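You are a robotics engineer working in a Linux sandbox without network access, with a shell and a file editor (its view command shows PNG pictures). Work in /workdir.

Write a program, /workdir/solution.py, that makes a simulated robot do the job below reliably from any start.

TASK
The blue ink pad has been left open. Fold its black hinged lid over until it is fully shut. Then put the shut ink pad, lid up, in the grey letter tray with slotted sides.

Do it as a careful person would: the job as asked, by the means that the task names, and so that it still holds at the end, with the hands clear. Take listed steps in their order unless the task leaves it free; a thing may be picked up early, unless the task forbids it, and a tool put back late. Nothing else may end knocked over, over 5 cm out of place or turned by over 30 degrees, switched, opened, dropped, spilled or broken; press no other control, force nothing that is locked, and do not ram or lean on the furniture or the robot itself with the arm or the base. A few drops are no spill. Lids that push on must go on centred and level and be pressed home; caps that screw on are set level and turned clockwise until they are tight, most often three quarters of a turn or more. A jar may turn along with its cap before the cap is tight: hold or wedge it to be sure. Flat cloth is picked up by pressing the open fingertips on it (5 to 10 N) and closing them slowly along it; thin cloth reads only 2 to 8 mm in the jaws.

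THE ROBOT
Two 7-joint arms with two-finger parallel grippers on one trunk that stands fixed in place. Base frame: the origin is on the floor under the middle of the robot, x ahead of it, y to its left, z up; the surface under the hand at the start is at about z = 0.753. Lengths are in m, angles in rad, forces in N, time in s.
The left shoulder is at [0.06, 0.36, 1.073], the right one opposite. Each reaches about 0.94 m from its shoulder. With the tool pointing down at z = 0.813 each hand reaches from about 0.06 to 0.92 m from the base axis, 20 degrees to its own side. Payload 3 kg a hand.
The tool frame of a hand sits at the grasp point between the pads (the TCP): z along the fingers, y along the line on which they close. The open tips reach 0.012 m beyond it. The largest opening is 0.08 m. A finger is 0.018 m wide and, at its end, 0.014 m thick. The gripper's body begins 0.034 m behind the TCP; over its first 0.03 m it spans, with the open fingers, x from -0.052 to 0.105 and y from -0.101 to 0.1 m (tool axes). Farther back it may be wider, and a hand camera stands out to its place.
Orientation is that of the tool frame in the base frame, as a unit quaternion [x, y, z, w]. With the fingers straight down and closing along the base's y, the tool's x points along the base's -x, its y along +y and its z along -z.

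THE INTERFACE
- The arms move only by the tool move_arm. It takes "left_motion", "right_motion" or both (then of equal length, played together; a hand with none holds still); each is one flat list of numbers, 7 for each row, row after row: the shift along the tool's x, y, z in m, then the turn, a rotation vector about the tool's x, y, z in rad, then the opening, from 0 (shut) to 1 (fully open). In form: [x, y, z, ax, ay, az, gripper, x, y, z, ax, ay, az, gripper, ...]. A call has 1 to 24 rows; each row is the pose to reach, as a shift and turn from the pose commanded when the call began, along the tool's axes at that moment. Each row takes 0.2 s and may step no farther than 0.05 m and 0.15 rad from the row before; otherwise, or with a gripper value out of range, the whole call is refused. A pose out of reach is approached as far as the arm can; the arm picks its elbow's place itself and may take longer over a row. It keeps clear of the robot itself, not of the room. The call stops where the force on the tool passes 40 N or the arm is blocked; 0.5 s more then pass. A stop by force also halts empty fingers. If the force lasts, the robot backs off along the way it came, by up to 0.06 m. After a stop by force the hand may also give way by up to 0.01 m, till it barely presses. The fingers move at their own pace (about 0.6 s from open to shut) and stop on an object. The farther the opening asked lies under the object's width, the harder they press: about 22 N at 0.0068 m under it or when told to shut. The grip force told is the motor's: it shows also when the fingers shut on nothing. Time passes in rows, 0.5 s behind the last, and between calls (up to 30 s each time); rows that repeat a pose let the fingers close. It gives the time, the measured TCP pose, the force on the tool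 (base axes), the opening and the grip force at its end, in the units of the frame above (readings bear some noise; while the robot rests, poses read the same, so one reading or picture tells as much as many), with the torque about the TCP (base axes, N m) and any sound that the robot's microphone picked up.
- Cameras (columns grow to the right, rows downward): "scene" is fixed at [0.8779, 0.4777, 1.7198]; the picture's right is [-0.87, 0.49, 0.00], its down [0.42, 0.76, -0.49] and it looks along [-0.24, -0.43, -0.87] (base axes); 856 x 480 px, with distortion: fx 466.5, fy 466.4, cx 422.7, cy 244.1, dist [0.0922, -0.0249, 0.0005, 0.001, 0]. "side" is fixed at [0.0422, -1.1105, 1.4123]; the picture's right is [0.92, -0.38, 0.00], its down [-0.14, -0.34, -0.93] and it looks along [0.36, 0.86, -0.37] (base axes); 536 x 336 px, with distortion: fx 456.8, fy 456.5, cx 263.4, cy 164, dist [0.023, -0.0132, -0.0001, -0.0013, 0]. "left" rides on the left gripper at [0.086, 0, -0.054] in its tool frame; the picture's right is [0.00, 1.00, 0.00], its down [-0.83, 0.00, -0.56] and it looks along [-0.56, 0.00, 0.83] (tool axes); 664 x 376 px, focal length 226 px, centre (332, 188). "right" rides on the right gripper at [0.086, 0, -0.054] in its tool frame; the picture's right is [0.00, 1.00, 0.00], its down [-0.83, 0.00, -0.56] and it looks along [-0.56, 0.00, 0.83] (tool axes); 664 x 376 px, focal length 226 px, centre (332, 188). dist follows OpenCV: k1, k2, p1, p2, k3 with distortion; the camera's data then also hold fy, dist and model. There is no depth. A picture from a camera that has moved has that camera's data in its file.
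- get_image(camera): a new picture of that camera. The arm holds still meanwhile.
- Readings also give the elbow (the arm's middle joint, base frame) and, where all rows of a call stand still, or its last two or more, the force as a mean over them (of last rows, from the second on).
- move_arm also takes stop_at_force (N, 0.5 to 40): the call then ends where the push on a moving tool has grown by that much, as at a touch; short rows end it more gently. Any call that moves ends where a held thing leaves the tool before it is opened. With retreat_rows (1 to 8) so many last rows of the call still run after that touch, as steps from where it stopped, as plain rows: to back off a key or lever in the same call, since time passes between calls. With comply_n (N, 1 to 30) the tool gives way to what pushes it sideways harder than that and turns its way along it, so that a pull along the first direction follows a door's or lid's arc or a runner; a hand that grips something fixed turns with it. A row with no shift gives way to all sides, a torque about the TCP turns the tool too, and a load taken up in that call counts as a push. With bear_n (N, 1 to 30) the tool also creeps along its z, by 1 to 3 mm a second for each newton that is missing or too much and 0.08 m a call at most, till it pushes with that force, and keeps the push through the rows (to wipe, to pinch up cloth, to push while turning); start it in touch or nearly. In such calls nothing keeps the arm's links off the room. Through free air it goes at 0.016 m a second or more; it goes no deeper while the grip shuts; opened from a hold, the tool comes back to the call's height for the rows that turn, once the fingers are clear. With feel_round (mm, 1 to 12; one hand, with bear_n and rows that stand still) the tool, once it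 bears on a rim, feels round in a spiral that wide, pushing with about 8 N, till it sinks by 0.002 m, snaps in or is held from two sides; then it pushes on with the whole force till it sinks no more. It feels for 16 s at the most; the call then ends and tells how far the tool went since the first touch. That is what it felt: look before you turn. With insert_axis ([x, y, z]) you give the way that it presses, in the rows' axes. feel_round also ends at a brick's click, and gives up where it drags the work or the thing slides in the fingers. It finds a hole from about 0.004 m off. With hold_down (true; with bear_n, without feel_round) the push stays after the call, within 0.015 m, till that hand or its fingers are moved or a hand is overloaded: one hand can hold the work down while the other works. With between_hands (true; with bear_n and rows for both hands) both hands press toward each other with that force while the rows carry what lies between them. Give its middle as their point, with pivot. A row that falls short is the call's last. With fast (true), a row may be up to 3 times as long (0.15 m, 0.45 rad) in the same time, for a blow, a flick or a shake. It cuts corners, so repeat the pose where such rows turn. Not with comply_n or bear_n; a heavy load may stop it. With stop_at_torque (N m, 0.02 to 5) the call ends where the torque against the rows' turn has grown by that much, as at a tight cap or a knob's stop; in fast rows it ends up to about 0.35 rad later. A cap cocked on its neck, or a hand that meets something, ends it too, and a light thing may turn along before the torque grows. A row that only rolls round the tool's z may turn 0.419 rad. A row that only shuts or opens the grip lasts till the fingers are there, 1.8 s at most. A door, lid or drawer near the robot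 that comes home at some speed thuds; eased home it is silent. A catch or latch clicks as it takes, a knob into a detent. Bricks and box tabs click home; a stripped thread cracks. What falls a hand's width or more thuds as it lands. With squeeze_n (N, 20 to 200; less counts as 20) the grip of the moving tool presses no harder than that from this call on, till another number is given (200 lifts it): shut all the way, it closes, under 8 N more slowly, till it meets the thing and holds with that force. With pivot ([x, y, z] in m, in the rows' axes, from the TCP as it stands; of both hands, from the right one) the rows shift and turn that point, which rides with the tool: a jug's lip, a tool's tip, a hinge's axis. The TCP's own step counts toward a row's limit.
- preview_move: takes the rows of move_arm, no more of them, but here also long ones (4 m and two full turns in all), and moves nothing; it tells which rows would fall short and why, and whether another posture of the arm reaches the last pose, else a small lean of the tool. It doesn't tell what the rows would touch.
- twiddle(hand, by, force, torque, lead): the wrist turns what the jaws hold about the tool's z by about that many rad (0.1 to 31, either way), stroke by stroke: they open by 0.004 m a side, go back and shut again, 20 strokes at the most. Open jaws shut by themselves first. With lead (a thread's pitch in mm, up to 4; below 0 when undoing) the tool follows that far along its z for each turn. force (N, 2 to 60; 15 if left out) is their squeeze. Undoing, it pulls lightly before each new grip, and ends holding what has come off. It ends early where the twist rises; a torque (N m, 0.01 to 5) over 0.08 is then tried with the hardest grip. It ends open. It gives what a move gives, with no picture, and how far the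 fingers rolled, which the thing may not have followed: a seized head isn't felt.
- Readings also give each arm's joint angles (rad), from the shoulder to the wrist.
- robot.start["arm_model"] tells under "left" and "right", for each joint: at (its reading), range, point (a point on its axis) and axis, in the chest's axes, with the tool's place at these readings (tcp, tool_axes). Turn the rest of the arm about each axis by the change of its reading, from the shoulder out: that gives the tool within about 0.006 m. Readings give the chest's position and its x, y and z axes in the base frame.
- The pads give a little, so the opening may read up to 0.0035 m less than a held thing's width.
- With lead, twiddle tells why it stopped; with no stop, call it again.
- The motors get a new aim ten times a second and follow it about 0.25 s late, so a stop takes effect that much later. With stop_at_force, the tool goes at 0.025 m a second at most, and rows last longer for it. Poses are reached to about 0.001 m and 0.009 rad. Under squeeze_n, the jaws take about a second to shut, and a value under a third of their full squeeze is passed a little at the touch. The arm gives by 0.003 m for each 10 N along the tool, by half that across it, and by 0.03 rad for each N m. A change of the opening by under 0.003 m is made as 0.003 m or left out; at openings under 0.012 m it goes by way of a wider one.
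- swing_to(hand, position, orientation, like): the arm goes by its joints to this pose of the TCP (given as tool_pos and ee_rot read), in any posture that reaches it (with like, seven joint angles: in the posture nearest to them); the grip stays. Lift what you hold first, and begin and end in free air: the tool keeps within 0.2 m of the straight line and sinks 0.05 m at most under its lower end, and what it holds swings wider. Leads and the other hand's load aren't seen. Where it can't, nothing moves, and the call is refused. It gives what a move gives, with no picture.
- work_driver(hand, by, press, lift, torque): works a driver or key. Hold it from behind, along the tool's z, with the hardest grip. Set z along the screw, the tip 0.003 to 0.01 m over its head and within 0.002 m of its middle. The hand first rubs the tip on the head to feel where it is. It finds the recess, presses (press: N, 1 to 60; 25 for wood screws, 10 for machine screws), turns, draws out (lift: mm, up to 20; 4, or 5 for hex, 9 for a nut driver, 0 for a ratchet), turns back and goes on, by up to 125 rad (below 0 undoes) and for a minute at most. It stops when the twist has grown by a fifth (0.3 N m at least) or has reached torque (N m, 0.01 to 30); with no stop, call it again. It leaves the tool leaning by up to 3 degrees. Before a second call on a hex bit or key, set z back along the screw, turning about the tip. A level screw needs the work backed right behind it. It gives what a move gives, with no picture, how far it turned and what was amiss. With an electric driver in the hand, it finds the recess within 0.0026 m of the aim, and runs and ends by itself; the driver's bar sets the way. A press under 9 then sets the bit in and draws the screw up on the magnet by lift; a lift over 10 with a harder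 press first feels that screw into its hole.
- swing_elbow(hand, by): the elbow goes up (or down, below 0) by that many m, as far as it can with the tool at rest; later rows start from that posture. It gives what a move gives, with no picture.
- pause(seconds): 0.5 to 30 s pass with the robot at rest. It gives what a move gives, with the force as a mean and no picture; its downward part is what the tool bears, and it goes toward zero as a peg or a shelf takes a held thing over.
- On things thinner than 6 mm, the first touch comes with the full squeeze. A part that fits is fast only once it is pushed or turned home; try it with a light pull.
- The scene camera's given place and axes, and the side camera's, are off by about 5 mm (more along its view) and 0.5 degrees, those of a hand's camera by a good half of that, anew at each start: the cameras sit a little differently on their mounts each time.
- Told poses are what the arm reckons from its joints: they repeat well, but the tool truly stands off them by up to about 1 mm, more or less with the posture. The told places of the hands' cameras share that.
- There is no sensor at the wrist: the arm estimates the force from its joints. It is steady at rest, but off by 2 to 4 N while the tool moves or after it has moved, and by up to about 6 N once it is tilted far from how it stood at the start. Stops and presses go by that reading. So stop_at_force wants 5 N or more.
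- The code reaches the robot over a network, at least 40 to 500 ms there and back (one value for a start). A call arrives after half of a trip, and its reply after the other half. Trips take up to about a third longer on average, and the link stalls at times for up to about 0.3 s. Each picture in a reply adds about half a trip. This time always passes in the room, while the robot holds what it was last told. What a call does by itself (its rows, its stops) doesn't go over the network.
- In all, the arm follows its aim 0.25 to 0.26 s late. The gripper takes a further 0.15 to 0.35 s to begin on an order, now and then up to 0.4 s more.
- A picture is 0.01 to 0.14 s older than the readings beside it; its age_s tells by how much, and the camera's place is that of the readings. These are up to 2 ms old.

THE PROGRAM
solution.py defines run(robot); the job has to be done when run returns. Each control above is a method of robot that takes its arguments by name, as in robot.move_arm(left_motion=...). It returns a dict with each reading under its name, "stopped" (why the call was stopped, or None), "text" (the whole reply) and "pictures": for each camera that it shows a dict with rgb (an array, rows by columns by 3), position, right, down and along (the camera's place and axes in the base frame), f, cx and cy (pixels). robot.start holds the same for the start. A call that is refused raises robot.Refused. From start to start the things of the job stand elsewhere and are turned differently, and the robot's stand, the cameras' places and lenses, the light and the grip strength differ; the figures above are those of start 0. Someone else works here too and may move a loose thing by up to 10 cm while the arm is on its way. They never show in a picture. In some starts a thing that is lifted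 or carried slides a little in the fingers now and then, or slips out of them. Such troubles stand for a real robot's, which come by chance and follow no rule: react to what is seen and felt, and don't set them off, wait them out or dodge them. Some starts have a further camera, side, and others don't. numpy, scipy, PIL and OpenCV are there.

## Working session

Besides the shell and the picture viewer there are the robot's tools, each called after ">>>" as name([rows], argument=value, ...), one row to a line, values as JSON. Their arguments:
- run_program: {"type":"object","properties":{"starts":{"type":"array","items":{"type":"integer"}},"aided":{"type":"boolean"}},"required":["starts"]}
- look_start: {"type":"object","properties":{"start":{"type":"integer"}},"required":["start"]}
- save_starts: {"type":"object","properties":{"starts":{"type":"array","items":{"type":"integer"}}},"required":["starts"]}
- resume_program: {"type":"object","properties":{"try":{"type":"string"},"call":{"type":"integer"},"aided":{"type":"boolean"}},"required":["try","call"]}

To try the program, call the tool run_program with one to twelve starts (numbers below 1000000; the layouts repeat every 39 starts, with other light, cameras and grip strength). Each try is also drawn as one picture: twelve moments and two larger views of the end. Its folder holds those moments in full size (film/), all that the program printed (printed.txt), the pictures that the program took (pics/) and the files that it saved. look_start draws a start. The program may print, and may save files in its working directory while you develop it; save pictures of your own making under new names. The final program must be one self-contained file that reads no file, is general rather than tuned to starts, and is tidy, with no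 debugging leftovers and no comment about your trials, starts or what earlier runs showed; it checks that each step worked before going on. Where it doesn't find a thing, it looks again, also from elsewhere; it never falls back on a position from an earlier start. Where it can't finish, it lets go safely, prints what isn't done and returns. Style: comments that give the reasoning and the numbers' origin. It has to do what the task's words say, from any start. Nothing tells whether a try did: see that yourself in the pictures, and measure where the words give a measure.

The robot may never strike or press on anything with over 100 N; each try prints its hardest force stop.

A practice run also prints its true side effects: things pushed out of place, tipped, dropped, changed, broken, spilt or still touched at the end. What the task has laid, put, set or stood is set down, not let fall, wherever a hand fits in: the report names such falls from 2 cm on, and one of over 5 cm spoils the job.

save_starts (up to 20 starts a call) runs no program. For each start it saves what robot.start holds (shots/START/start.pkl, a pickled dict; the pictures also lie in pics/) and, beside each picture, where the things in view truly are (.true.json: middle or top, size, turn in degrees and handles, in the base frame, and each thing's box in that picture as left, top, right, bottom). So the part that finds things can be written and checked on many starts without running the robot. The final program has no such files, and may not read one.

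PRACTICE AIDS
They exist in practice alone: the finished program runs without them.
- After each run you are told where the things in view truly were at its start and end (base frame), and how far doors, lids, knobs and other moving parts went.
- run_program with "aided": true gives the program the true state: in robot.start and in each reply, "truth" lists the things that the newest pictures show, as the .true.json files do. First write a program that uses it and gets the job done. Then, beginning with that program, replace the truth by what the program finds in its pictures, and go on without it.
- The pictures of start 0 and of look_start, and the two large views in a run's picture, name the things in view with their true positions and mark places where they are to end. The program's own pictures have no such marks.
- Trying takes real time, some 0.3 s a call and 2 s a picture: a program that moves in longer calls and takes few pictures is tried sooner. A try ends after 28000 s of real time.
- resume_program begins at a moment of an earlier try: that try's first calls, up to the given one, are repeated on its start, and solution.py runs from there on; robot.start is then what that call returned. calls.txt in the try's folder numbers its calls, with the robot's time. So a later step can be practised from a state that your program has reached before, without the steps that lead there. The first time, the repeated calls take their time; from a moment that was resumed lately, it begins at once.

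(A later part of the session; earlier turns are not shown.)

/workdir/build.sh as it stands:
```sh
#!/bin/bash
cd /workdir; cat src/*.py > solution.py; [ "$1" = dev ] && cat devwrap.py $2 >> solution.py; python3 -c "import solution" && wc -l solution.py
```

```bash
cd /workdir && sed -n 1,380p src/e_job.py
```

```text
# ---------------------------------------------------------------------------
# The job
# ---------------------------------------------------------------------------

# A way to push the lid with a flat flank of the fingers: whether the camera leads (-1) or
# trails (1), how far along the hinge they are from its middle, and how they lean over the pad.
Push = namedtuple("Push", "side aside lean")
PUSHES = [Push(*push) for push in product((-1, 1), (0.0, -0.03, 0.03), (0.0, 10 * DEG, 20 * DEG))]

# A way to hold the pad by its long sides: the hand's tilt, and how far the fingers are
# from the pad's middle towards the camera's side.
Hold = namedtuple("Hold", "tilt ahead")

# A tilt of 33 degrees reaches 0.08 m farther than fingers straight down, which the tray
# needs; it also lifts the camera over the tray's walls and points it straight down.
# The other holds are for a pad in a tight place; beyond them the hand meets pad or desk.
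BEST_HOLD, FARTHEST_HOLD = Hold(33 * DEG, 0.0), Hold(40 * DEG, 0.0)
TILTS = np.array([-11, 0, 11, 22, 28, 33, 40]) * DEG
HOLDS = [Hold(*hold) for hold in product(TILTS, np.linspace(-0.04, 0.04, 17))]

# A true outline scores 0.4 to 0.8; wood grain and shadows stay under 0.25, but the
# open pad or the tray, whose models have many edges, can score 0.37 in a wrong pose.
# Where all four sides are asked for, shadows stay under 0.2.
ALL_ROUND, FOUND, SURELY_FOUND = 0.25, 0.3, 0.4

# The part of the desk that the arms reach, as a circle.
WORK_MIDDLE, WORK_RADIUS = (0.65, 0.0), 0.55

# A close view is searched this far round its middle; the grid's views leave no gap between them.
# Its far corners are left out, as the room's wall may be there.
CLOSE_RADIUS = 0.16
SEARCH_GRID = [place for place in product((0.38, 0.58, 0.78), (-0.22, 0.0, 0.22, -0.44, 0.44))
               if np.hypot(*place) < 0.85]

# Someone may move the pad by 0.1 m, and after a slip it may bounce a little more than that.
STRAY = 0.22

# Heights over a grip pose: the fingertips 0.01 m over the lid, and the pad's underside
# clear of the stamp and the tray's rim even when it has slid down in the fingers.
HOVER, CARRY = SHUT_TOP + 0.009, 0.095

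# The pad's way keeps half the hand's width and a margin from the stamp.
STAMP_BERTH = 0.125

# Three rounds of looking and acting do the job when nothing goes wrong; each slip costs another.
ROUNDS = 30

# One way of doing a step: the arm, poses that it goes through, a cost, the step's own
# details, and the hand's shape meanwhile.
Option = namedtuple("Option", "arm hands cost details boxes", defaults=(0, None, HAND_BOXES))


def is_leaning(pad):
    """Half on the pad of slips it slopes by 6 degrees, which counts as flat."""
    return axes_of(pad)[2, 2] < np.cos(12 * DEG)


def room_in_tray(tray, pad):
    """The least gap between the pad and the tray's walls; below 0 if it is not inside."""
    corners = np.array(list(product((-0.5, 0.5), repeat=2))) * PAD_SIZE @ axes_of(pad)[:, :2].T
    local = (pad[:3] + corners - tray[:3]) @ axes_of(tray)
    return np.min(TRAY_SIZE / 2 - TRAY_WALL - abs(local[:, :2]))


def tray_points(tray):
    """Points on the tray's walls. The one farthest from the robot may have the room's
    wall right behind it, so it is taken as tall."""
    corners = np.array([(-1, -1), (1, -1), (1, 1), (-1, 1), (-1, -1)]) * (TRAY_SIZE - TRAY_WALL) / 2
    corners = tray[:3] + corners @ axes_of(tray)[:, :2].T
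    heights = [TRAY_LIP, TRAY_RIM, TRAY_RIM, TRAY_RIM]
    heights[np.argmax((corners[:-1] + corners[1:])[:, :2] @ tray[:2])] = 0.2
    return np.concatenate([np.linspace(a, b, 30) + z * UP for a, b, top in zip(corners, corners[1:], heights)
                           for z in np.arange(top, 0, -0.02)])


def stamp_points(stamp):
    """Points on a cone round the stamp, since its turn is not known for sure."""
    levels = np.linspace((STAMP_BLOCK[0] / 2, STAMP_BLOCK[2]), (KNOB_RADIUS, KNOB_HEIGHT + KNOB_RADIUS), 4)
    return np.array([stamp[:3] + radius * heading(angle) + z * UP
                     for radius, z in levels for angle in np.arange(12) * np.pi / 6])


def lid_pusher(pad, angle, push, overlap=0.012):
    """The pose of shut fingers that push the lid, at this angle, from behind. While it
    leans back, its edge rides on their side; once it is past their own slant, their tips
    ride on its back. Either way they reach past the edge by the overlap."""
    along, outward = np.array([(0, -np.cos(angle), np.sin(angle)), (0, np.sin(angle), np.cos(angle))])
    _, backward, upward = axes_of(pose_of(roll=push.lean)).T
    edge = HINGE + LID_LENGTH * along + LID_DEPTH * outward
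    tips = edge - overlap * (upward if angle > np.pi / 2 - push.lean else along)
    tips[Z] = max(tips[Z], 0.004)
    tcp = tips + (push.aside, 0, 0) + FINGER_HALF * backward + TIP * upward
    return hand_at(pad[:3] + axes_of(pad) @ tcp, pad[YAW] + push.side * np.pi / 2, push.side * push.lean)


def grip_on(pad, hold):
    """The hand's pose for this hold, with the camera towards the pad's x and the
    fingertips' lowest corner 1.5 mm over the pad's underside."""
    axes, slant = axes_of(pad), hold.tilt + pad[PITCH]
    height = TIP * np.cos(slant) + FINGER_HALF * abs(np.sin(slant)) + 0.0015
    return hand_at(pad[:3] + axes @ (hold.ahead, 0, height), bearing(axes[:, 1]) - np.pi / 2, hold.tilt)


def levelled(pad, hold):
    """The hold once the pad is turned level, or as near to that as the hand may tilt."""
    return hold._replace(tilt=np.clip(hold.tilt + pad[PITCH], TILTS[0], TILTS[-1]))


class Job:
    def __init__(self, robot):
        self.robot = robot
        self.arms = [Arm(robot, "left"), Arm(robot, "right")]
        self.desk = DESK_GUESS
        self.pad = self.tray = self.stamp = None
        self.hint = None            # where to look for the pad first
        self.false_alarms = self.reviews = 0
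        self.tried = []             # hand poses chosen since a step last worked
        self.landings = []          # where the pad lay after falling into the tray
        self.tray_in_doubt = False
        self.tray_rechecked = False     # seen again from close by, with the hand empty
        self.latched = False
        self.set_down = False       # the pad was last let go lying flat, not lost on the way
        pictures = robot.start["pictures"]
        self.first_views = [View(pictures["scene"]), *(arm.look(pictures[arm.name]) for arm in self.arms)]
        self.side_views = [View(pictures["side"])] if "side" in pictures else []

    def scene(self):
        return View(self.robot.get_image(camera="scene")["pictures"]["scene"])

    def on_desk(self, place):
        return np.r_[place[:2], self.desk]

    def obstacles(self):
        """Points on the things that the hand has to keep clear of, as far as they are known."""
        things = ((self.tray, tray_points), (self.stamp, stamp_points))
        known = [points(pose) for pose, points in things if pose is not None]
        return np.concatenate([np.zeros((0, 3)), *known])

    # -- Choosing and moving a hand ------------------------------------------

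    def ranked(self, options):
        """The options that are in reach and clear of things, the best first. Changing arms
        takes time, under 0.02 m of room is a risk, and what went wrong more than once is
        likely to do so again; all three count as a strain."""
        obstacles, rated = self.obstacles(), []
        for option in options:
            arm, hands, cost, _, boxes = option
            tries = sum(arm is other and alike(hand, hands[0], 0.012) for other, hand in self.tried)
            cost += arm.strain(*hands) + 1.5 * (arm is not self.arm) + tries * (tries - 1)
            if np.isfinite(cost):
                room = min(clearance(hand, obstacles, boxes) for hand in hands)
                if room > TRAY_WALL:
                    rated.append((cost + 6 * ramp(room, 0.02, 0), option))
        return [option for _, option in sorted(rated, key=lambda pair: pair[0])]

    def choose(self, options):
        """Take the best option, and clear the other arm away for it."""
        for option in self.ranked(options):
            self.arm = option.arm
            self.tried.append((option.arm, option.hands[0]))
            self.make_room(option.hands[0])
            return option
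        raise NoWay("neither hand gets at the ink pad")

    def make_room(self, place):
        """Fold the idle arm up, swung outwards till it is two hands' widths from place."""
        idle = self.arms[self.arm is self.arms[0]]
        for swing in idle.side * np.arange(0, 80, 15) * DEG:
            rest = hand_at(idle.shoulder + 0.33 * heading(swing) + 0.08 * UP, swing + np.pi, 0)
            if apart(rest, place) > 0.45:
                break
        if idle.hand[Z] < rest[Z] - 0.02 or apart(idle.hand, place) < min(apart(rest, place), 0.45) - 0.04:
            idle.travel(rest, self.desk + TRAVEL_HEIGHT + 0.04)

    def look_at(self, place, distance=0.25):
        """A view of a place on the desk from above."""
        place = self.on_desk(place)
        sight = np.array([-0.375, 0.0, 0.927])      # tool axes: mid-picture, above the fingers
        options = []
        for arm, tilt, turn in product(self.arms, (15 * DEG, 33 * DEG), np.arange(-4, 4) * np.pi / 4):
            hand = hand_at(place, arm.hand[YAW] + turn, tilt)
            hand[:3] -= tool_axes(hand) @ (CAMERA + distance * sight)
            options.append(Option(arm, [hand], np.linalg.norm((arm.unwound(hand) - arm.hand)[3:])))
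        arm, (hand,), *_ = self.choose(options)
        arm.jaws = 1.0
        arm.travel(hand, self.desk + TRAVEL_HEIGHT)
        return arm.look()

    def views_over(self, places, distance=0.25):
        """(place, view) for each of the places that a hand gets to and has not just seen."""
        visited = []
        for place in places:
            if all(apart(place, other) > 0.04 for other in visited):
                visited.append(place)
                try:
                    yield self.on_desk(place), self.look_at(place, distance)
                except Setback:
                    continue

    # -- Finding things ------------------------------------------------------

    def find_tray(self):
        """The scene camera is too coarsely placed to set the pad down by; it only
        helps to pick the tray out."""
        fits = search_tray(self.first_views, self.on_desk(WORK_MIDDLE), WORK_RADIUS)
        tray, score = best_of(fits[1:])
        if score > SURELY_FOUND:
            self.tray = tray
        else:
            self.seek_tray([best_of(fits)[0]] if fits else [])

    def seek_tray(self, places):
        for place, view in self.views_over(places + SEARCH_GRID, 0.33):
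            tray, score = best_of(search_tray([view], place, 0.25))
            if score > SURELY_FOUND:
                self.tray = tray
                return
        raise Stuck("the letter tray was not found")

    def confirm_tray(self, view):
        """Refine the tray's pose by a close view. False if it is not seen there."""
        tray, score = fit_tray(view, self.tray, 0.012)
        if score < 0.5:             # a fit that is off by one slot scores up to 0.47
            tray, score = best_of([(tray, score + 0.05), *search_tray([view], self.on_desk(self.tray), 0.12)])
        if score > SURELY_FOUND:
            self.tray = tray
            return True
        # Too few of its edges may be in sight to place it by; then it will do if those have not moved.
        return fit([view], tray_model, self.tray, pose_of(0.005, 0.005, 0.003, DEG))[1] > 0.45

    def find_stamp(self, views):
        """Look for it on the way from pad to tray and to the robot's side of that, where
        the hand's body passes; if it is elsewhere it does not matter."""
        middle = self.on_desk((self.pad + self.tray) / 2)
        stamp, score = search_stamp(views, middle - 0.08 * heading(bearing(middle)), 0.25)
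        self.stamp = stamp if score > SURELY_FOUND and apart(stamp, self.pad) > PAD_SIZE[1] / 2 else None

    def review_obstacles(self, reason):
        """What bars the way may have been mistaken or moved, so look at it from three sides."""
        if self.reviews == 2:
            raise Stuck(reason)
        self.reviews += 1
        if self.stamp is not None:
            sides = [self.stamp[:3] + 0.07 * heading(angle) for angle in np.arange(3) * 120 * DEG]
            views = [view for _, view in self.views_over(sides)]
            if len(views) > 1:
                self.find_stamp(views)

    def pad_places(self):
        """Places to look for the pad, the likeliest first."""
        if self.pad is None:
            yield from find_rectangles(self.first_views + self.side_views, pose_of(*WORK_MIDDLE, self.desk),
                                       WORK_RADIUS, 0.004, FELT_FACE, 3)
        else:
            hint = self.on_desk(self.hint)
            yield hint
            views = [self.arm.look(), self.scene()]
            for face in (LID_FACE, FELT_FACE) if self.latched else (FELT_FACE, LID_FACE):
                yield from find_rectangles(views, pose_of(*hint), STRAY, 0.004, face, 3)
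            # Glare, shadows and the tray's walls hide other edges of it from each side.
            for radius, angle in product((0.06, 0.12), np.arange(5) * 72 * DEG):
                yield hint + radius * heading(bearing(-hint) + angle)
        if not self.latched:
            yield from SEARCH_GRID

    def pad_in_view(self, view, place):
        """The pad's pose if it seems to lie near place, however its lid stands (else None),
        and whether that is sure."""
        opened, open_score = search_open_pad(view, place, CLOSE_RADIUS)
        pad, score = search_shut_pad(view, place, CLOSE_RADIUS)
        # The inside of an open lid looks much like a shut pad, so the felt counts for more,
        # unless the lid has latched: then a blue patch is more likely something else.
        if open_score > max(SURELY_FOUND, (1.25 if self.latched else 0.75) * score):
            return opened, True
        if self.pad is None:            # it starts open
            return opened, False
        leaning, leaning_score = None, 0.0
        if self.latched and not self.set_down and apart(place, self.tray) < 0.3:
            # It may have fallen on the tray's wall. With two more angles free any fit gains
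            # a little, and one to the tray's own edges and shadows can score 0.45.
            leaning, leaning_score = search_leaning_pad(view, place, self.tray)
            if leaning_score > max(score + 0.04, 0.5) and is_leaning(leaning):
                return leaning, True
        if score > ALL_ROUND:
            # The outline does not show the hinge's side; it is where it was last seen.
            pad[YAW] = self.pad[YAW] + wrap(pad[YAW] - self.pad[YAW], np.pi)
            return pad, True
        if not self.latched:
            # A lid that stands ajar hides most of the felt.
            ajar, score = fit_open_pad(view, pose_of(*self.pad[:LID], 35 * DEG),
                                       pose_of(0.008, 0.008, 0.005, 5 * DEG, lid=15 * DEG))
            if score > SURELY_FOUND:
                return ajar, True
        return leaning if leaning_score > FOUND else None, False

    def find_pad(self):
        """Look till the pad is found, and return the view that shows it."""
        for place, view in self.views_over(self.pad_places()):
            pad, sure = self.pad_in_view(view, place)
            if pad is not None and (not sure or apart(pad, place) > 0.08):
                # Off the picture's middle the fingers hide too much; look from right above it.
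                place, view = next(self.views_over([pad]), (place, view))
                pad, sure = self.pad_in_view(view, place)
            # A dark rectangle farther off than the pad can have got is something else.
            if not sure or (pad[LID] == 0 and apart(pad, self.hint) > STRAY):
                continue
            if self.pad is None:
                self.desk = pad[Z]
            elif apart(pad, self.pad) > 0.008:
                self.false_alarms = 0
            self.pad = self.hint = pad
            self.latched &= pad[LID] == 0
            return view
        raise Stuck("the ink pad was not found")

    def confirm_pad(self, slack):
        """Check from where the hand is that nobody has moved the pad, and refine its pose."""
        view = self.arm.look()
        lean = 4 * DEG * is_leaning(self.pad)
        spread = pose_of(slack / 2, slack / 2, 0.004, 3 * DEG, lean, lean)
        if self.pad[LID] > 0:
            pad, score = fit_open_pad(view, self.pad, spread + pose_of(lid=slack / 2 / LID_LENGTH))
        else:
            pad, score = fit_shut_pad(view, self.pad, spread)
        if score > FOUND and apart(pad, self.pad) < slack:
            self.pad = self.hint = pad
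        elif self.false_alarms < 2:
            # After two alarms with the pad found unmoved, it is the view that is poor.
            self.false_alarms += 1
            raise Setback("the ink pad is not where it was")

    def pad_in_tray(self):
        return not is_leaning(self.pad) and room_in_tray(self.tray, self.pad) > -0.01

    # -- Shutting the lid ----------------------------------------------------

    def pushes(self):
        """(arm, push, cost) for each way of pushing the lid. A leading camera keeps the pad
        in sight. Off the middle the fingers could spin the pad, so that is only for getting
        past something beside it; a lean is only for a pad at the edge of reach."""
        for arm, push in product(self.arms, PUSHES):
            yield arm, push, (push.side > 0) + 3 * (push.aside != 0) + 20 * push.lean

    def fold_lid(self):
        pad, options = self.pad, []
        back = heading(pad[YAW] + np.pi / 2)
        upright = np.pi / 2
        for arm, push, cost in self.pushes():
            behind = lid_pusher(pad, max(pad[LID], upright), push, 0.02)
            behind[:3] += 0.018 * back
            # A trailing camera has to be tipped up to see the lid from above it.
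            above = hand_at(np.r_[behind[:2], pad[Z] + TRAVEL_HEIGHT], behind[YAW],
                            20 * DEG if push.side > 0 else behind[TILT])
            sweep = [lid_pusher(pad, angle * DEG, push) for angle in (25, 0)]
            options.append(Option(arm, [above, behind, *sweep], cost, push, PUSHER_BOXES))
        arm, (above, behind, *_), _, push, _ = self.choose(options)

        arm.jaws = PUSHING
        arm.travel(above, self.desk + TRAVEL_HEIGHT)
        self.confirm_pad(0.008)
        if not arm.move(behind, step=0.004, stop_at_force=8) and arm.hand[Z] > behind[Z] + 0.008:
            raise Setback("the fingers met something behind the lid")

        if pad[LID] > upright:
            # The edge sticks to the rubber, so a level push would only shove the light pad
            # along. The fingers climb more than the edge has to, and lift it by friction.
            arm.move(lid_pusher(pad, pad[LID], push, 0.02), lid_pusher(pad, upright, push, 0.009),
                     step=0.008)
            self.pad = pad + pose_of(*-0.004 * back, lid=upright + 4 * DEG - pad[LID])
            self.confirm_pad(0.014)

        # The catch begins to resist at 3 degrees; the last 18 are left to a slow touch.
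        arm.clicked = False
        arm.move(*(lid_pusher(self.pad, angle, push) for angle in np.linspace(82, 18, 9) * DEG),
                 step=0.012, stop_at_force=10)
        shut = lid_pusher(self.pad, 0, push)
        if apart(arm.hand, shut) > 0.015:
            raise Setback("the lid resisted on the way")
        self.press_home(shut)
```

```bash
cd /workdir && sed -n 381,700p src/e_job.py; cat devwrap.py
```

```text
    def press_lid(self):
        """For a lid that lies down but is not known to have clicked shut."""
        arm, (shut,), *_ = self.choose(Option(arm, [lid_pusher(self.pad, 0, push)], cost, boxes=PUSHER_BOXES)
                                       for arm, push, cost in self.pushes())
        arm.jaws, arm.clicked = PUSHING, False
        arm.travel(raised(shut, 0.025), self.desk + TRAVEL_HEIGHT)
        self.press_home(shut)

    def press_home(self, shut):
        """Press near the free edge, harder and harder, till the catch takes (25 N at most).
        The arm gives by 0.3 mm for each newton, and the lid's height is good to 0.01 m."""
        arm = self.arm
        for force in (6, 12, 20, 28):
            touched = arm.creep(raised(shut, -0.01 - 0.0003 * force), force)
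            if arm.clicked:
                break
            if not touched:
                raise Setback("the fingers missed the lid")
        # A lid that bears the whole press lying flat, with no click, was home already.
        self.latched = arm.clicked or abs(arm.hand[Z] - shut[Z]) < 0.006

    # -- Where to grip the pad and where to put it -----------------------------

    def grips(self):
        """Options for gripping the pad, with the pad counted from the matching end and the hold."""
        for pad in (self.pad, turned_round(self.pad)):
            lid = pad[:3] + np.linspace((-0.055, 0, SHUT_TOP), (0.055, 0, SHUT_TOP), 12) @ axes_of(pad).T
            for hold in HOLDS:
                grip = grip_on(pad, hold)
                # Level jaws cannot span a pad that leans sideways.
                if abs(pad[ROLL]) > 20 * DEG or clearance(grip, lid, HAND_BOXES[1:]) < 0.002:
                    continue
                # A hold near the middle is the surest, and one that needs little turning the quickest.
                cost = 4 * abs(hold.tilt + pad[PITCH] - BEST_HOLD.tilt) + 60 * abs(hold.ahead)
                for arm in self.arms:
                    turn = abs(wrap(grip[YAW] - bearing(self.tray[:3] - arm.shoulder)))
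                    yield Option(arm, [grip, raised(grip, CARRY)], cost + 0.5 * turn, (pad, hold))

    def tray_spot(self, arm, hold):
        """The hand's pose to set the pad down in the tray clear of its walls (or None), and
        its ease from 0 to 3. Room is worth less the more there is, and nothing beyond 0.03 m.
        The tray's ends are used only if the reach calls for it, since one of them is open."""
        tray, obstacles, spots = self.tray, self.obstacles(), []
        axes = axes_of(tray)
        for yaw in tray[YAW] + np.arange(4) * np.pi / 2:
            offset = grip_on(pose_of(yaw=yaw), hold)
            for x, y in product(np.linspace(-0.06, 0.06, 41), np.linspace(-0.12, 0.12, 13)):
                place = tray[:3] + axes @ (x, y, TRAY_FLOOR)
                hand = offset + (*place, 0, 0)
                strain = arm.strain(hand, raised(hand, CARRY))
                if np.isfinite(strain):
                    room = min(clearance(hand, obstacles), room_in_tray(tray, pose_of(*place, yaw)))
                    # A pad that fell into the tray is given a new place, not left where it landed.
                    new = all(apart(place, landing) > PAD_SIZE[0] / 2 for landing in self.landings)
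                    if room > TRAY_WALL:
                        ease = 1 + new + np.sqrt(ramp(room, 0, 0.03)) - 0.1 * strain - 30 * y ** 2
                        spots.append((hand, ease))
        return best_of(spots)

    def desk_spot(self, hold, taker):
        """The hand's pose to leave the pad on a bare place of the desk, turned so that
        the taker, which reaches the tray, can get the best hold of it there."""
        cells = level_grid(self.on_desk(self.pad), 0.45, 0.004)
        local = (cells - self.pad[:3]) @ axes_of(self.pad)
        bare = np.all(abs(local[..., :2]) < PAD_SIZE / 2 + 0.015, -1)
        for view in (*self.first_views, self.arm.look(), self.scene()):
            bare |= bare_desk(view, cells)
        # Pad and open fingers cover a square of 0.15 m.
        clutter = ndimage.uniform_filter(1.0 - bare, 38, mode="constant", cval=1)
        obstacles, spots = self.obstacles(), []
        for place, cluttered in zip(cells[::5, ::5].reshape(-1, 3), clutter[::5, ::5].ravel()):
            pad = pose_of(*place, bearing(place - taker.shoulder))
            taken = grip_on(pad, BEST_HOLD)
            if (cluttered > 0.5 or taker.stretch(taken) > EASY_REACH - 0.03
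                    or clearance(taken, obstacles) < 0.03):
                continue
            for given in (grip_on(pad, hold), grip_on(turned_round(pad), hold)):
                strain = self.arm.strain(given, raised(given, CARRY)) + taker.strain(taken)
                if np.isfinite(strain) and clearance(given, obstacles) > 0.03:
                    spots.append((given, -3 * cluttered - apart(place, self.pad) - 0.03 * strain))
        return best_of(spots)[0]

    def plan_move(self, ease):
        """Choose a grip and where to go with it: into the tray if any grip gets there, else
        to the desk for a new hold. Ease tells how well each arm reaches into the tray.
        Returns (pad, hold, spot, whether that is in the tray), or None."""
        options = self.ranked(one._replace(cost=one.cost - 8 * ease[one.arm]) for one in self.grips())
        for option in options:
            if ease[option.arm]:
                spot, _ = self.tray_spot(option.arm, levelled(*option.details))
                if spot is not None:
                    return *self.choose([option]).details, spot, True
        for option in self.ranked(self.grips())[:3]:
            spot = self.desk_spot(levelled(*self.choose([option]).details), max(ease, key=ease.get))
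            if spot is not None:
                return *option.details, spot, False
        return None

    # -- Moving the pad ------------------------------------------------------

    def pick_up(self, hold):
        """Grip and lift the pad. Returns the pose in which it was gripped."""
        arm = self.arm
        hover = HOVER / max(np.cos(self.pad[PITCH]), 0.5)
        arm.jaws = 1.0
        arm.travel(raised(grip_on(self.pad, hold), hover), self.desk + TRAVEL_HEIGHT)
        # The jaws have 4 mm to spare on each side, so aim by a look from right above the lid.
        self.confirm_pad(0.01)
        grip = grip_on(self.pad, hold)
        arm.move(raised(grip, hover - 0.005), step=0.005)
        if not arm.move(grip, step=0.0012, stop_at_force=6):
            # Half of the pad's side is enough to hold it by, should a tip land on the slips.
            if arm.hand[Z] > grip[Z] + SHUT_TOP / 2:
                raise Setback("a finger came down on something")
            arm.move(raised(arm.hand, 0.001))
        arm.set_jaws(0.0)
        if not arm.holds_pad():
            raise Setback("the jaws did not close on the ink pad")
        self.tried, self.set_down = [], False
        self.carry(raised(grip, CARRY), step=0.02)
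        return grip

    def carry(self, *hands, **options):
        """Move with the pad. False if stopped by a touch."""
        free = self.arm.move(*hands, **options)
        self.hint = self.arm.hand
        if not self.arm.holds_pad():
            raise Setback("the ink pad slipped out of the fingers")
        return free

    def carry_over(self, spot):
        """Take the lifted pad to above a spot. It is turned before it comes near the tray,
        so that it crosses the wall squarely, and it goes round the stamp, not over it."""
        start = self.arm.hand
        end = raised(spot, max(CARRY, start[Z] - spot[Z]))
        way = np.linspace(start[:3], end[:3], 50)
        via = way[np.argmax(np.r_[apart(way[1:].T, self.tray) < 0.3, True])]
        if self.stamp is not None:
            gaps = apart(way.T, self.stamp)
            if gaps.min() < min(STAMP_BERTH, gaps[0], gaps[-1]):
                via = way[np.argmin(gaps)]
                via += (STAMP_BERTH - gaps.min()) * heading(bearing(via - self.stamp[:3]))
        self.make_room(spot)
        if not self.carry(hand_at(via, *end[3:]), end, step=0.03) or not alike(end, self.arm.hand, 0.012):
            raise Setback("the hand did not get to where the ink pad is to go")

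    def put_down(self, spot):
        """Lower the pad till it rests, and only then let go."""
        arm = self.arm
        self.carry(raised(spot, SHUT_TOP + 0.003), step=0.005, stop_at_force=7)
        # An early stop is either noise in the force or a pad that has slid or swivelled in
        # the fingers. A firmer push gets past the first and lays the second flat.
        for force in (5, 9, 13):
            touched = not self.carry(raised(spot, -0.008), step=0.001, stop_at_force=force)
            if not touched or arm.hand[Z] < spot[Z] + 0.005:
                break
        if arm.hand[Z] > spot[Z] + SHUT_TOP:
            raise Setback("something is in the way of setting the ink pad down")
        arm.set_jaws(1.0)
        arm.move(raised(arm.hand, HOVER), step=0.008)

    def put_in_tray(self, hold, spot):
        arm = self.arm
        for _ in range(3):
            self.carry_over(spot)
            view = arm.look()
            # The pad hides part of the view; the margins allow for its having slid.
            under = arm.hand[:3] - grip_on(pose_of(yaw=spot[YAW]), hold)[:3]
            held = shut_box(pose_of(*under, spot[YAW]))
            view.hide([held._replace(half=held.half + (0.008, 0.003, 0.003))])
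            # Some holds hide too much of the tray; then a look with the hand empty has to do.
            spot = self.tray_spot(arm, hold)[0] if self.confirm_tray(view) or self.tray_rechecked else None
            if spot is None:
                self.tray_in_doubt = True
                raise Setback("the letter tray is not where it was")
            if apart(spot, arm.hand) < 0.03:
                break
        self.carry(raised(spot, TRAY_RIM + 0.01), step=0.015)
        self.put_down(spot)

    def drags(self, shift):
        """Options for drawing the pad along by shift and turning it square to the tray, or
        by part of either, with the opening of the jaws. Tips far apart round the lid's
        middle guide it best; close together near a corner they get into the tightest places."""
        pad, axes = self.pad, axes_of(self.pad)
        turn = wrap(self.tray[YAW] - pad[YAW], np.pi)
        for x, y, yaw in product((-0.04, 0, 0.04), (-0.021, 0, 0.021), np.arange(24) * 15 * DEG):
            room = PAD_SIZE / 2 - np.abs((x, y)) - 0.006
            jaws = min(0.75, *2 * room / JAWS / (abs(heading(yaw + np.pi / 2) @ axes[:, :2]) + 1e-9))
            # With its tips on the lid an upright hand clears the tray's rim by only 2 mm; it is
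            # judged a little higher so as not to be ruled out, and goes down by touch.
            lever = axes @ (x, y, SHUT_TOP + 0.002)
            for arm, tilt, part in product(self.arms, np.arange(0, 41, 8) * DEG, (1, 0.6, 0.3)):
                start = grip_on(pose_of(*pad[:3] + lever, yaw), Hold(tilt, 0))
                swing = axes_of(pose_of(yaw=part * turn)) @ lever - lever
                end = start + (*np.sqrt(part) * shift + swing, part * turn, 0)
                yield Option(arm, [start, (start + end) / 2, end], 2 * tilt - 6 * part - 8 * jaws, jaws)

    def drag_pad(self, spot):
        """No grip fits the pad where it lies: put the fingertips on its lid and draw it clear,
        towards spot if it is in the tray. Their rubber holds better than its underside does."""
        pad, obstacles = self.pad, self.obstacles()
        if self.pad_in_tray():
            shift = min(apart(spot, pad), 0.06) * heading(bearing(spot[:3] - pad[:3]))
        else:
            shift = 0.06 * heading(bearing(pad[:3] - obstacles[np.argmin(apart(obstacles.T, pad))]))
        arm, (start, _, end), _, jaws, _ = self.choose(self.drags(shift))
        arm.jaws = jaws
        arm.travel(raised(start, 0.02), self.desk + TRAVEL_HEIGHT)
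        arm.creep(raised(start, -0.01), 5)
        arm.move(raised(end, arm.hand[Z] - end[Z]), step=0.005, bear_n=7)
        self.hint = arm.hand
        self.clear_hand()

    def move_pad(self):
        if self.pad_in_tray():
            self.landings.append(self.pad)
        spots = {arm: self.tray_spot(arm, FARTHEST_HOLD) for arm in self.arms}
        ease = {arm: spots[arm][1] for arm in self.arms}
        if self.tray_in_doubt or not any(ease.values()):
            self.seek_tray([self.tray])
            self.tray_in_doubt, self.tray_rechecked = False, True
            if not any(self.tray_spot(arm, FARTHEST_HOLD)[1] for arm in self.arms):
                raise Stuck("neither arm reaches into the letter tray")
            return
        plan = self.plan_move(ease)
        if plan is None:
            self.drag_pad(best_of(spots.values())[0])
            return
        self.pad, hold, spot, in_tray = plan
        grip = self.pick_up(hold)
        try:
            if in_tray:
                self.put_in_tray(levelled(plan[0], hold), spot)
            else:
                self.carry_over(spot)
                self.put_down(spot)
            self.set_down = True
        finally:
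            if self.arm.holds_pad():
                # Whatever went wrong, the place it came from is known to take it.
                self.carry(raised(self.arm.hand, grip[Z] + CARRY - self.arm.hand[Z]), step=0.02)
                self.carry_over(grip)
                self.put_down(grip)

    # -- The whole -----------------------------------------------------------

    def next_step(self):
        """Look at the pad and do what it needs next. True once it needs nothing."""
        view = self.find_pad()
        if self.tray is None:
            self.find_tray()
            self.find_stamp([*self.first_views, view])
        elif apart(self.pad, self.tray) < 0.3:
            self.tray_rechecked |= self.confirm_tray(view)
        if self.pad[LID] > 0:
            self.fold_lid()
        elif not self.latched:
            self.press_lid()
        elif self.set_down and self.pad_in_tray():
            return True
        else:
            self.move_pad()
        self.false_alarms, self.tried = 0, []
        return False

    def clear_hand(self):
        """Let go, though not in the air, and lift the hand straight out of the work."""
        arm = self.arm
        if arm.holds_pad():
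            arm.move(raised(arm.hand, self.desk - arm.hand[Z]), step=0.002, stop_at_force=7)
        if arm.jaws == 0:
            arm.set_jaws(1.0)
        arm.move(raised(arm.hand, max(self.desk + TRAVEL_HEIGHT - arm.hand[Z], 0)), step=0.02)

    def work(self):
        for _ in range(ROUNDS):
            try:
                if self.next_step():
                    return
            except (Setback, self.robot.Refused) as trouble:
                print(f"Looking again: {trouble}.")
                self.clear_hand()
                if isinstance(trouble, NoWay):
                    self.review_obstacles(trouble)
        raise Stuck("too many steps went wrong")


def run(robot):
    job = Job(robot)
    try:
        job.work()
        print("Done: the ink pad is shut and set down in the letter tray.")
    except Stuck as reason:
        job.clear_hand()
        undone = "the ink pad is not set down in the tray"
        print(f"Not done: {'' if job.latched else 'the lid is not shut and '}{undone}; {reason}.")

# ---- development logging
import pickle as _pk, traceback as _tb
_run=run
def run(robot):
    f=open('out.txt','w'); LOG=[]; T={}; G=globals(); cur={}
    def P(*a): print(*a,file=f,flush=True)
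    def fp(p): return 'None' if p is None else '(%.4f %.4f %.4f '%tuple(p[:3])+' '.join('%.1f'%(x/DEG) for x in p[3:])+')'
    def upd(r):
        for t in r.get('truth',[]) or []:
            if not (t['name']=='letter tray' and 'top' not in t): T[t['name']]=t
    def ts():
        if 'ink pad' not in T: return ''
        p=T['ink pad']; return f"TRUE {p['centre'][:2]} z{p['foot_top_z'][0]} y{p['yaw']} t{p['tilt']} lid{T.get('ink pad lid',{}).get('now')}"
    class Rb:
        Refused=robot.Refused; start=robot.start
        def __getattr__(s,n):
            def call(**k):
                r=getattr(robot,n)(**k); upd(r); cur['n']=cur.get('n',0)+1
                if n=='get_image':
                    c=k['camera']; a=cur.get('last',robot.start)
                    LOG.append(dict(n=cur['n'],cam=c,pic=r['pictures'][c],truth=dict(T),by=[x.name for x in _tb.extract_stack()][-6:-1],tool=(np.array(a[c+'_tool_pos']),Rotation.from_quat(a[c+'_ee_rot']).as_matrix(),a[c+'_opening']) if c in('left','right') else None))
                    P(cur['n'],'PIC',len(LOG)-1,c,ts())
                elif 'time' in r:
                    cur['last']=r; h=k.get('hand') or ('left' if 'left_motion' in k else 'right')
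                    P(cur['n'],r['time'],n[:5],h[0],r[h+'_tool_pos'],'F',r[h+'_contact_force'],r[h+'_opening'],'q',r[h+'_joint angles'],[x[:70] for x in r['text'].split('chest axes')[1].split('\n')[1:]])
                return r
            return call
    def spy(name):
        o=G[name]
        def w(*a,**k):
            r=o(*a,**k); by=_tb.extract_stack()[-2].name
            if by not in('<genexpr>','try_shut_pad'): P('   *',name,by,[(fp(p),round(float(s),2)) for p,s in (r if isinstance(r,list) else [r])])
            return r
        G[name]=w
    for n in ('search_open_pad','search_shut_pad','search_leaning_pad','search_stamp','search_tray','fit_open_pad','fit_shut_pad','fit_tray'): spy(n)
    def spym(name):
        o=getattr(Job,name)
        def w(s,*a,**k):
            P('>>',name)
            try: r=o(s,*a,**k)
            except Exception as e: P('!!',name,repr(e)[:150]); raise
            if name=='plan_move' and r: P('<< plan',s.arm.name,'tilt %.0f ahead %.2f'%(r[1].tilt/DEG,r[1].ahead),fp(r[2]),r[3])
            return r
        setattr(Job,name,w)
    for n in ('fold_lid','press_lid','pick_up','put_down','put_in_tray','desk_spot','plan_move','drag_pad'):
        if hasattr(Job,n): spym(n)
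    upd(robot.start)
    try: _run(Rb())
    finally: _pk.dump((robot.start,LOG),open('log.pkl','wb')); P('END',ts())
```

```bash
cd /workdir && ./build.sh dev && awk 'length>112 {print FILENAME": "FNR": "length}' src/*.py; python3 -c "print([s%39 for s in (1300,432,3745,2289)])"; cp -r src src_v7
```

```text
1521 solution.py
[13, 3, 1, 27]
```

>>> run_program(starts=[1300,432,3745,2289], aided=true)

```text
start 1300: the program ran to its end; ended at 177 s after 66 calls; force stops 0; side effects: none; picture: runs/031_start1300/film.png
truly, at the start (base frame, m): ink pad lid middle [0.613, -0.238, 0.789], turned to 125.2 degrees (shut 0.0, open 178.0); ink pad middle [0.668, -0.207, 0.76], turned 120.0 degrees; letter tray top [0.94, 0.311, 0.757], turned -136.0 degrees; rubber stamp middle [0.707, 0.09, 0.792], turned -59.0 degrees; loose order slip middle [0.733, 0.251, 0.753], its own corners [[0.671, 0.266, 0.753], [0.741, 0.187, 0.753], [0.796, 0.237, 0.753], [0.726, 0.315, 0.753]], 100% lying open; loose job slip middle [0.804, 0.002, 0.754], its own corners [[0.742, 0.019, 0.753], [0.808, -0.063, 0.753], [0.866, -0.016, 0.753], [0.8, 0.066, 0.753]], 100% lying open; slip pad middle [0.864, 0.093, 0.757], turned -44.0 degrees
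truly, at the end (base frame, m): ink pad lid middle [0.88, 0.368, 0.773], turned to -0.0 degrees (shut 0.0, open 178.0); ink pad middle [0.88, 0.368, 0.764], turned 134.0 degrees; letter tray top [0.94, 0.311, 0.757], turned -136.0 degrees; loose order slip middle [0.733, 0.251, 0.753], its own corners [[0.671, 0.266, 0.753], [0.741, 0.187, 0.753], [0.796, 0.237, 0.753], [0.726, 0.315, 0.753]], 100% lying open; letter tray middle [0.94, 0.311, 0.786], turned -136.0 degrees; slip pad middle [0.864, 0.093, 0.757], turned -44.0 degrees; rubber stamp middle [0.707, 0.09, 0.792], turned -59.0 degrees; loose job slip middle [0.804, 0.002, 0.754], its own corners [[0.742, 0.019, 0.753], [0.808, -0.063, 0.753], [0.866, -0.016, 0.753], [0.8, 0.066, 0.753]], 100% lying open; punch lever middle [1.104, 0.115, 0.808], turned to -0.0 degrees (shut 0.0, open 17.0); punch pins middle [1.111, 0.122, 0.786], slid to -0.0 (shut 0.0, open 0.009); hole punch middle [1.105, 0.116, 0.773], turned -47.0 degrees; box lid middle [0.523, 0.578, 0.833], turned -49.0 degrees; archive box middle [0.523, 0.578, 0.731], turned -49.0 degrees
truly, parts that move: ink pad lid turns from 0 (shut) to 178 (open) degrees: 125.2 at the start, -0 to 125.2 on the way, -0 at the end; punch lever turns from 0 (shut) to 17 (open) degrees: -0 at the start, -0 to -0 on the way, -0 at the end; punch pins slides from 0 (shut) to 9 (open) mm: -0 at the start, -0 to -0 on the way, -0 at the end
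Looking again: the ink pad slipped out of the fingers.
Looking again: the ink pad slipped out of the fingers.
Looking again: the ink pad slipped out of the fingers.
Done: the ink pad is shut and set down in the letter tray.

start 432: the program ran to its end; ended at 128 s after 52 calls; force stops 0; side effects: none; picture: runs/031_start432/film.png
truly, at the start (base frame, m): ink pad lid middle [0.409, -0.166, 0.785], turned to 125.2 degrees (shut 0.0, open 178.0); ink pad middle [0.387, -0.106, 0.756], turned -160.0 degrees; letter tray top [0.934, 0.12, 0.753], turned 176.0 degrees; rubber stamp middle [0.615, 0.142, 0.788], turned -107.0 degrees; paper scrap middle [0.528, -0.311, 0.752], turned 173.0 degrees; pen middle [0.574, -0.216, 0.754], turned -112.0 degrees; pencil middle [0.612, -0.23, 0.753], turned -103.0 degrees; loose order slip middle [0.751, 0.232, 0.75], its own corners [[0.719, 0.288, 0.749], [0.709, 0.183, 0.749], [0.783, 0.176, 0.749], [0.793, 0.281, 0.749]], 100% lying open; loose job slip middle [0.615, 0.011, 0.75], its own corners [[0.586, 0.068, 0.749], [0.57, -0.035, 0.749], [0.644, -0.046, 0.749], [0.659, 0.057, 0.749]], 100% lying open; white tub middle [0.637, -0.45, 0.799], turned 177.0 degrees; eraser middle [0.671, -0.292, 0.755], turned -167.0 degrees; slip pad middle [0.723, 0.029, 0.753], turned -92.0 degrees; paper scrap middle [0.746, -0.336, 0.751], turned -147.0 degrees; hand brush middle [0.657, -0.591, 0.767], turned 173.0 degrees; paper scrap middle [0.473, -0.622, 0.751], turned 172.0 degrees
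truly, at the end (base frame, m): ink pad lid middle [0.919, 0.182, 0.77], turned to -0.0 degrees (shut 0.0, open 178.0); ink pad middle [0.919, 0.182, 0.76], turned 177.0 degrees; letter tray top [0.934, 0.12, 0.753], turned 176.0 degrees; loose order slip middle [0.751, 0.232, 0.75], its own corners [[0.719, 0.288, 0.749], [0.709, 0.183, 0.749], [0.783, 0.176, 0.749], [0.793, 0.281, 0.749]], 100% lying open; letter tray middle [0.934, 0.12, 0.782], turned 176.0 degrees; slip pad middle [0.723, 0.029, 0.753], turned -92.0 degrees; rubber stamp middle [0.615, 0.142, 0.788], turned -107.0 degrees; loose job slip middle [0.615, 0.011, 0.75], its own corners [[0.586, 0.068, 0.749], [0.57, -0.035, 0.749], [0.644, -0.046, 0.749], [0.659, 0.057, 0.749]], 100% lying open; punch lever middle [0.901, -0.133, 0.804], turned to -0.0 degrees (shut 0.0, open 17.0); hole punch middle [0.902, -0.133, 0.769], turned -95.0 degrees; box lid middle [0.849, 0.608, 0.829], turned -97.0 degrees
truly, parts that move: ink pad lid turns from 0 (shut) to 178 (open) degrees: 125.2 at the start, -0 to 125.6 on the way, -0 at the end; punch lever turns from 0 (shut) to 17 (open) degrees: -0 at the start, -0 to -0 on the way, -0 at the end
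Looking again: the ink pad is not where it was.
Looking again: the ink pad slipped out of the fingers.
Done: the ink pad is shut and set down in the letter tray.

start 3745: the program ran to its end; ended at 86 s after 31 calls; force stops 0; side effects: none; picture: runs/031_start3745/film.png
truly, at the start (base frame, m): ink pad lid middle [0.699, -0.221, 0.786], turned to 125.2 degrees (shut 0.0, open 178.0); ink pad middle [0.714, -0.159, 0.756], turned 166.0 degrees; letter tray top [0.921, 0.23, 0.753], turned -136.0 degrees; loose order slip middle [0.716, 0.168, 0.75], its own corners [[0.653, 0.182, 0.749], [0.724, 0.105, 0.749], [0.778, 0.155, 0.749], [0.707, 0.232, 0.749]], 100% lying open; rubber stamp middle [0.691, 0.007, 0.788], turned -59.0 degrees; slip pad middle [0.848, 0.012, 0.753], turned -44.0 degrees; letter tray middle [0.921, 0.23, 0.782], turned -136.0 degrees; loose job slip middle [0.789, -0.08, 0.75], its own corners [[0.727, -0.063, 0.749], [0.794, -0.145, 0.749], [0.851, -0.098, 0.749], [0.784, -0.016, 0.749]], 100% lying open; box lid middle [0.502, 0.493, 0.829], turned -49.0 degrees; pen middle [0.93, -0.263, 0.754], turned -64.0 degrees
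truly, at the end (base frame, m): ink pad lid middle [0.891, 0.255, 0.77], turned to -0.0 degrees (shut 0.0, open 178.0); ink pad middle [0.891, 0.255, 0.76], turned -136.0 degrees; letter tray top [0.921, 0.23, 0.753], turned -136.0 degrees; letter tray middle [0.921, 0.23, 0.782], turned -136.0 degrees; loose order slip middle [0.716, 0.168, 0.75], its own corners [[0.653, 0.182, 0.749], [0.724, 0.105, 0.749], [0.778, 0.155, 0.749], [0.707, 0.232, 0.749]], 100% lying open; slip pad middle [0.848, 0.012, 0.753], turned -44.0 degrees; rubber stamp middle [0.691, 0.007, 0.788], turned -59.0 degrees; loose job slip middle [0.789, -0.08, 0.75], its own corners [[0.727, -0.064, 0.749], [0.794, -0.144, 0.749], [0.851, -0.097, 0.749], [0.784, -0.016, 0.749]], 100% lying open; punch lever middle [1.087, 0.036, 0.804], turned to -0.0 degrees (shut 0.0, open 17.0); punch pins middle [1.095, 0.043, 0.782], slid to -0.0 (shut 0.0, open 0.009); hole punch middle [1.088, 0.037, 0.769], turned -47.0 degrees; glue stick middle [1.231, 0.03, 0.798], turned -139.0 degrees; box lid middle [0.502, 0.493, 0.829], turned -49.0 degrees
truly, parts that move: ink pad lid turns from 0 (shut) to 178 (open) degrees: 125.2 at the start, -0 to 125.2 on the way, -0 at the end; punch lever turns from 0 (shut) to 17 (open) degrees: -0 at the start, -0 to -0 on the way, -0 at the end; punch pins slides from 0 (shut) to 9 (open) mm: -0 at the start, -0 to -0 on the way, -0 at the end
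Done: the ink pad is shut and set down in the letter tray.

start 2289: the program ran to its end; ended at 132 s after 49 calls; force stops 0; side effects: none; picture: runs/031_start2289/film.png
truly, at the start (base frame, m): ink pad lid middle [0.597, -0.198, 0.778], turned to 125.2 degrees (shut 0.0, open 178.0); ink pad middle [0.646, -0.239, 0.748], turned 50.0 degrees; letter tray top [0.832, 0.311, 0.745], turned -137.0 degrees; rubber stamp middle [0.598, 0.092, 0.78], turned -60.0 degrees; loose order slip middle [0.625, 0.253, 0.742], its own corners [[0.563, 0.268, 0.741], [0.632, 0.189, 0.741], [0.688, 0.238, 0.741], [0.618, 0.317, 0.741]], 100% lying open; slip pad middle [0.755, 0.094, 0.745], turned -45.0 degrees; loose job slip middle [0.694, 0.003, 0.742], its own corners [[0.632, 0.021, 0.741], [0.698, -0.062, 0.741], [0.756, -0.016, 0.741], [0.69, 0.067, 0.742]], 100% lying open; letter tray middle [0.832, 0.311, 0.774], turned -137.0 degrees
truly, at the end (base frame, m): ink pad lid middle [0.835, 0.314, 0.762], turned to -0.0 degrees (shut 0.0, open 178.0); ink pad middle [0.835, 0.314, 0.752], turned -137.0 degrees; letter tray top [0.832, 0.311, 0.745], turned -137.0 degrees; letter tray middle [0.832, 0.311, 0.774], turned -137.0 degrees; loose order slip middle [0.625, 0.253, 0.742], its own corners [[0.563, 0.268, 0.741], [0.632, 0.189, 0.741], [0.688, 0.238, 0.741], [0.618, 0.317, 0.741]], 100% lying open; slip pad middle [0.755, 0.094, 0.745], turned -45.0 degrees; rubber stamp middle [0.598, 0.092, 0.78], turned -60.0 degrees; punch lever middle [0.995, 0.114, 0.796], turned to -0.0 degrees (shut 0.0, open 17.0); punch pins middle [1.002, 0.12, 0.775], slid to -0.0 (shut 0.0, open 0.009); loose job slip middle [0.694, 0.003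, 0.742], its own corners [[0.632, 0.021, 0.741], [0.698, -0.062, 0.741], [0.756, -0.016, 0.741], [0.69, 0.067, 0.742]], 100% lying open; hole punch middle [0.996, 0.114, 0.761], turned -48.0 degrees; glue stick middle [1.138, 0.105, 0.79], turned -140.0 degrees; marker pen middle [1.059, -0.041, 0.75], turned -125.0 degrees; pencil middle [0.869, -0.164, 0.745], turned -56.0 degrees
truly, parts that move: ink pad lid turns from 0 (shut) to 178 (open) degrees: 125.2 at the start, -0 to 125.2 on the way, -0 at the end; punch lever turns from 0 (shut) to 17 (open) degrees: -0 at the start, -0 to -0 on the way, -0 at the end; punch pins slides from 0 (shut) to 9 (open) mm: -0 at the start, -0 to -0 on the way, -0 at the end
Done: the ink pad is shut and set down in the letter tray.
```

```bash
cd /workdir && for r in 031_start1300 031_start2289 031_start432; do echo == $r; grep -v '^   \*' runs/$r/out.txt | sed -e "s/ q \[[^]]*\]//" | grep -B7 '!! p.*slipped' | cut -c1-210; done
```

```text
== 031_start1300
14 47.6 move_ l [0.665, -0.1797, 0.8827] F [1.3, 0.7, -0.1] 0.0799 []
15 51.9 move_ l [0.6673, -0.1801, 0.795] F [2.2, 0.4, 0.4] 0.0799 []
16 PIC 4 left TRUE [0.679, -0.202] z0.753 y119.0 t0 lid-0.0
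17 53.5 move_ l [0.6688, -0.1817, 0.7896] F [0.9, -0.8, 2.1] 0.0799 []
18 57.8 move_ l [0.669, -0.1816, 0.7691] F [1.3, 0.0, 1.8] 0.0799 []
19 59.3 move_ l [0.6689, -0.1815, 0.769] F [0.9, 0.1, 1.3] 0.0718 []
20 61.1 move_ l [0.6698, -0.1815, 0.8418] F [0.2, -0.2, 0.1] 0.0 ['stopped in row 4 (left hand): the held thing left the tool; the comman']
!! pick_up Setback('the ink pad slipped out of the fingers')
--
29 PIC 6 left TRUE [0.68, -0.202] z0.753 y120.0 t0 lid-0.0
30 92.2 move_ l [0.6695, -0.1831, 0.79] F [-0.6, -0.6, 1.1] 0.0799 []
31 96.5 move_ l [0.6694, -0.183, 0.7683] F [1.1, -1.3, 1.0] 0.0799 []
32 98.5 move_ l [0.6694, -0.183, 0.7685] F [0.1, -0.7, 1.1] 0.0718 []
33 100.2 move_ l [0.6688, -0.1818, 0.8624] F [-0.2, -0.3, -0.1] 0.0718 []
>> put_in_tray
34 101.6 move_ l [0.7247, -0.1025, 0.8643] F [-0.5, 1.2, 0.9] 0.0237 ['stopped in row 4 (left hand): the held thing left the tool; the comman']
!! put_in_tray Setback('the ink pad slipped out of the fingers')
--
39 113.0 move_ l [0.6986, -0.1363, 0.8836] F [0.4, -0.2, 0.8] 0.0799 []
40 117.4 move_ l [0.6998, -0.1361, 0.7962] F [0.8, 1.1, -0.6] 0.0799 []
41 PIC 8 left TRUE [0.709, -0.158] z0.753 y112.0 t0 lid-0.0
42 119.0 move_ l [0.7, -0.1361, 0.7893] F [0.0, 0.7, 1.3] 0.0799 []
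43 123.2 move_ l [0.7008, -0.1362, 0.768] F [0.6, 0.4, 0.1] 0.0799 []
44 124.7 move_ l [0.7008, -0.1362, 0.768] F [0.6, 0.5, 0.0] 0.0718 []
45 126.5 move_ l [0.701, -0.1362, 0.8553] F [0.2, 0.0, 1.0] 0.0 ['stopped in row 5 (left hand): the held thing left the tool; the comman']
!! pick_up Setback('the ink pad slipped out of the fingers')
== 031_start2289
== 031_start432
27 PIC 8 left TRUE [0.454, -0.034] z0.749 y176.0 t0 lid-0.0
28 75.6 move_ l [0.454, -0.0337, 0.7891] F [-0.5, 0.3, 1.0] 0.0797 []
29 80.1 move_ l [0.4539, -0.0343, 0.7676] F [0.2, -1.5, 1.0] 0.0797 []
30 81.7 move_ l [0.4538, -0.0343, 0.7676] F [0.2, -1.4, 1.0] 0.0717 []
31 83.5 move_ l [0.4543, -0.0347, 0.8626] F [1.0, -0.3, -0.8] 0.0717 []
>> put_in_tray
32 85.2 move_ l [0.5696, -0.0033, 0.8644] F [-0.2, -0.2, 0.0] 0.0218 ['heard: thud', 'stopped in row 5 (left hand): the held thing left the tool; the comman']
!! put_in_tray Setback('the ink pad slipped out of the fingers')
```

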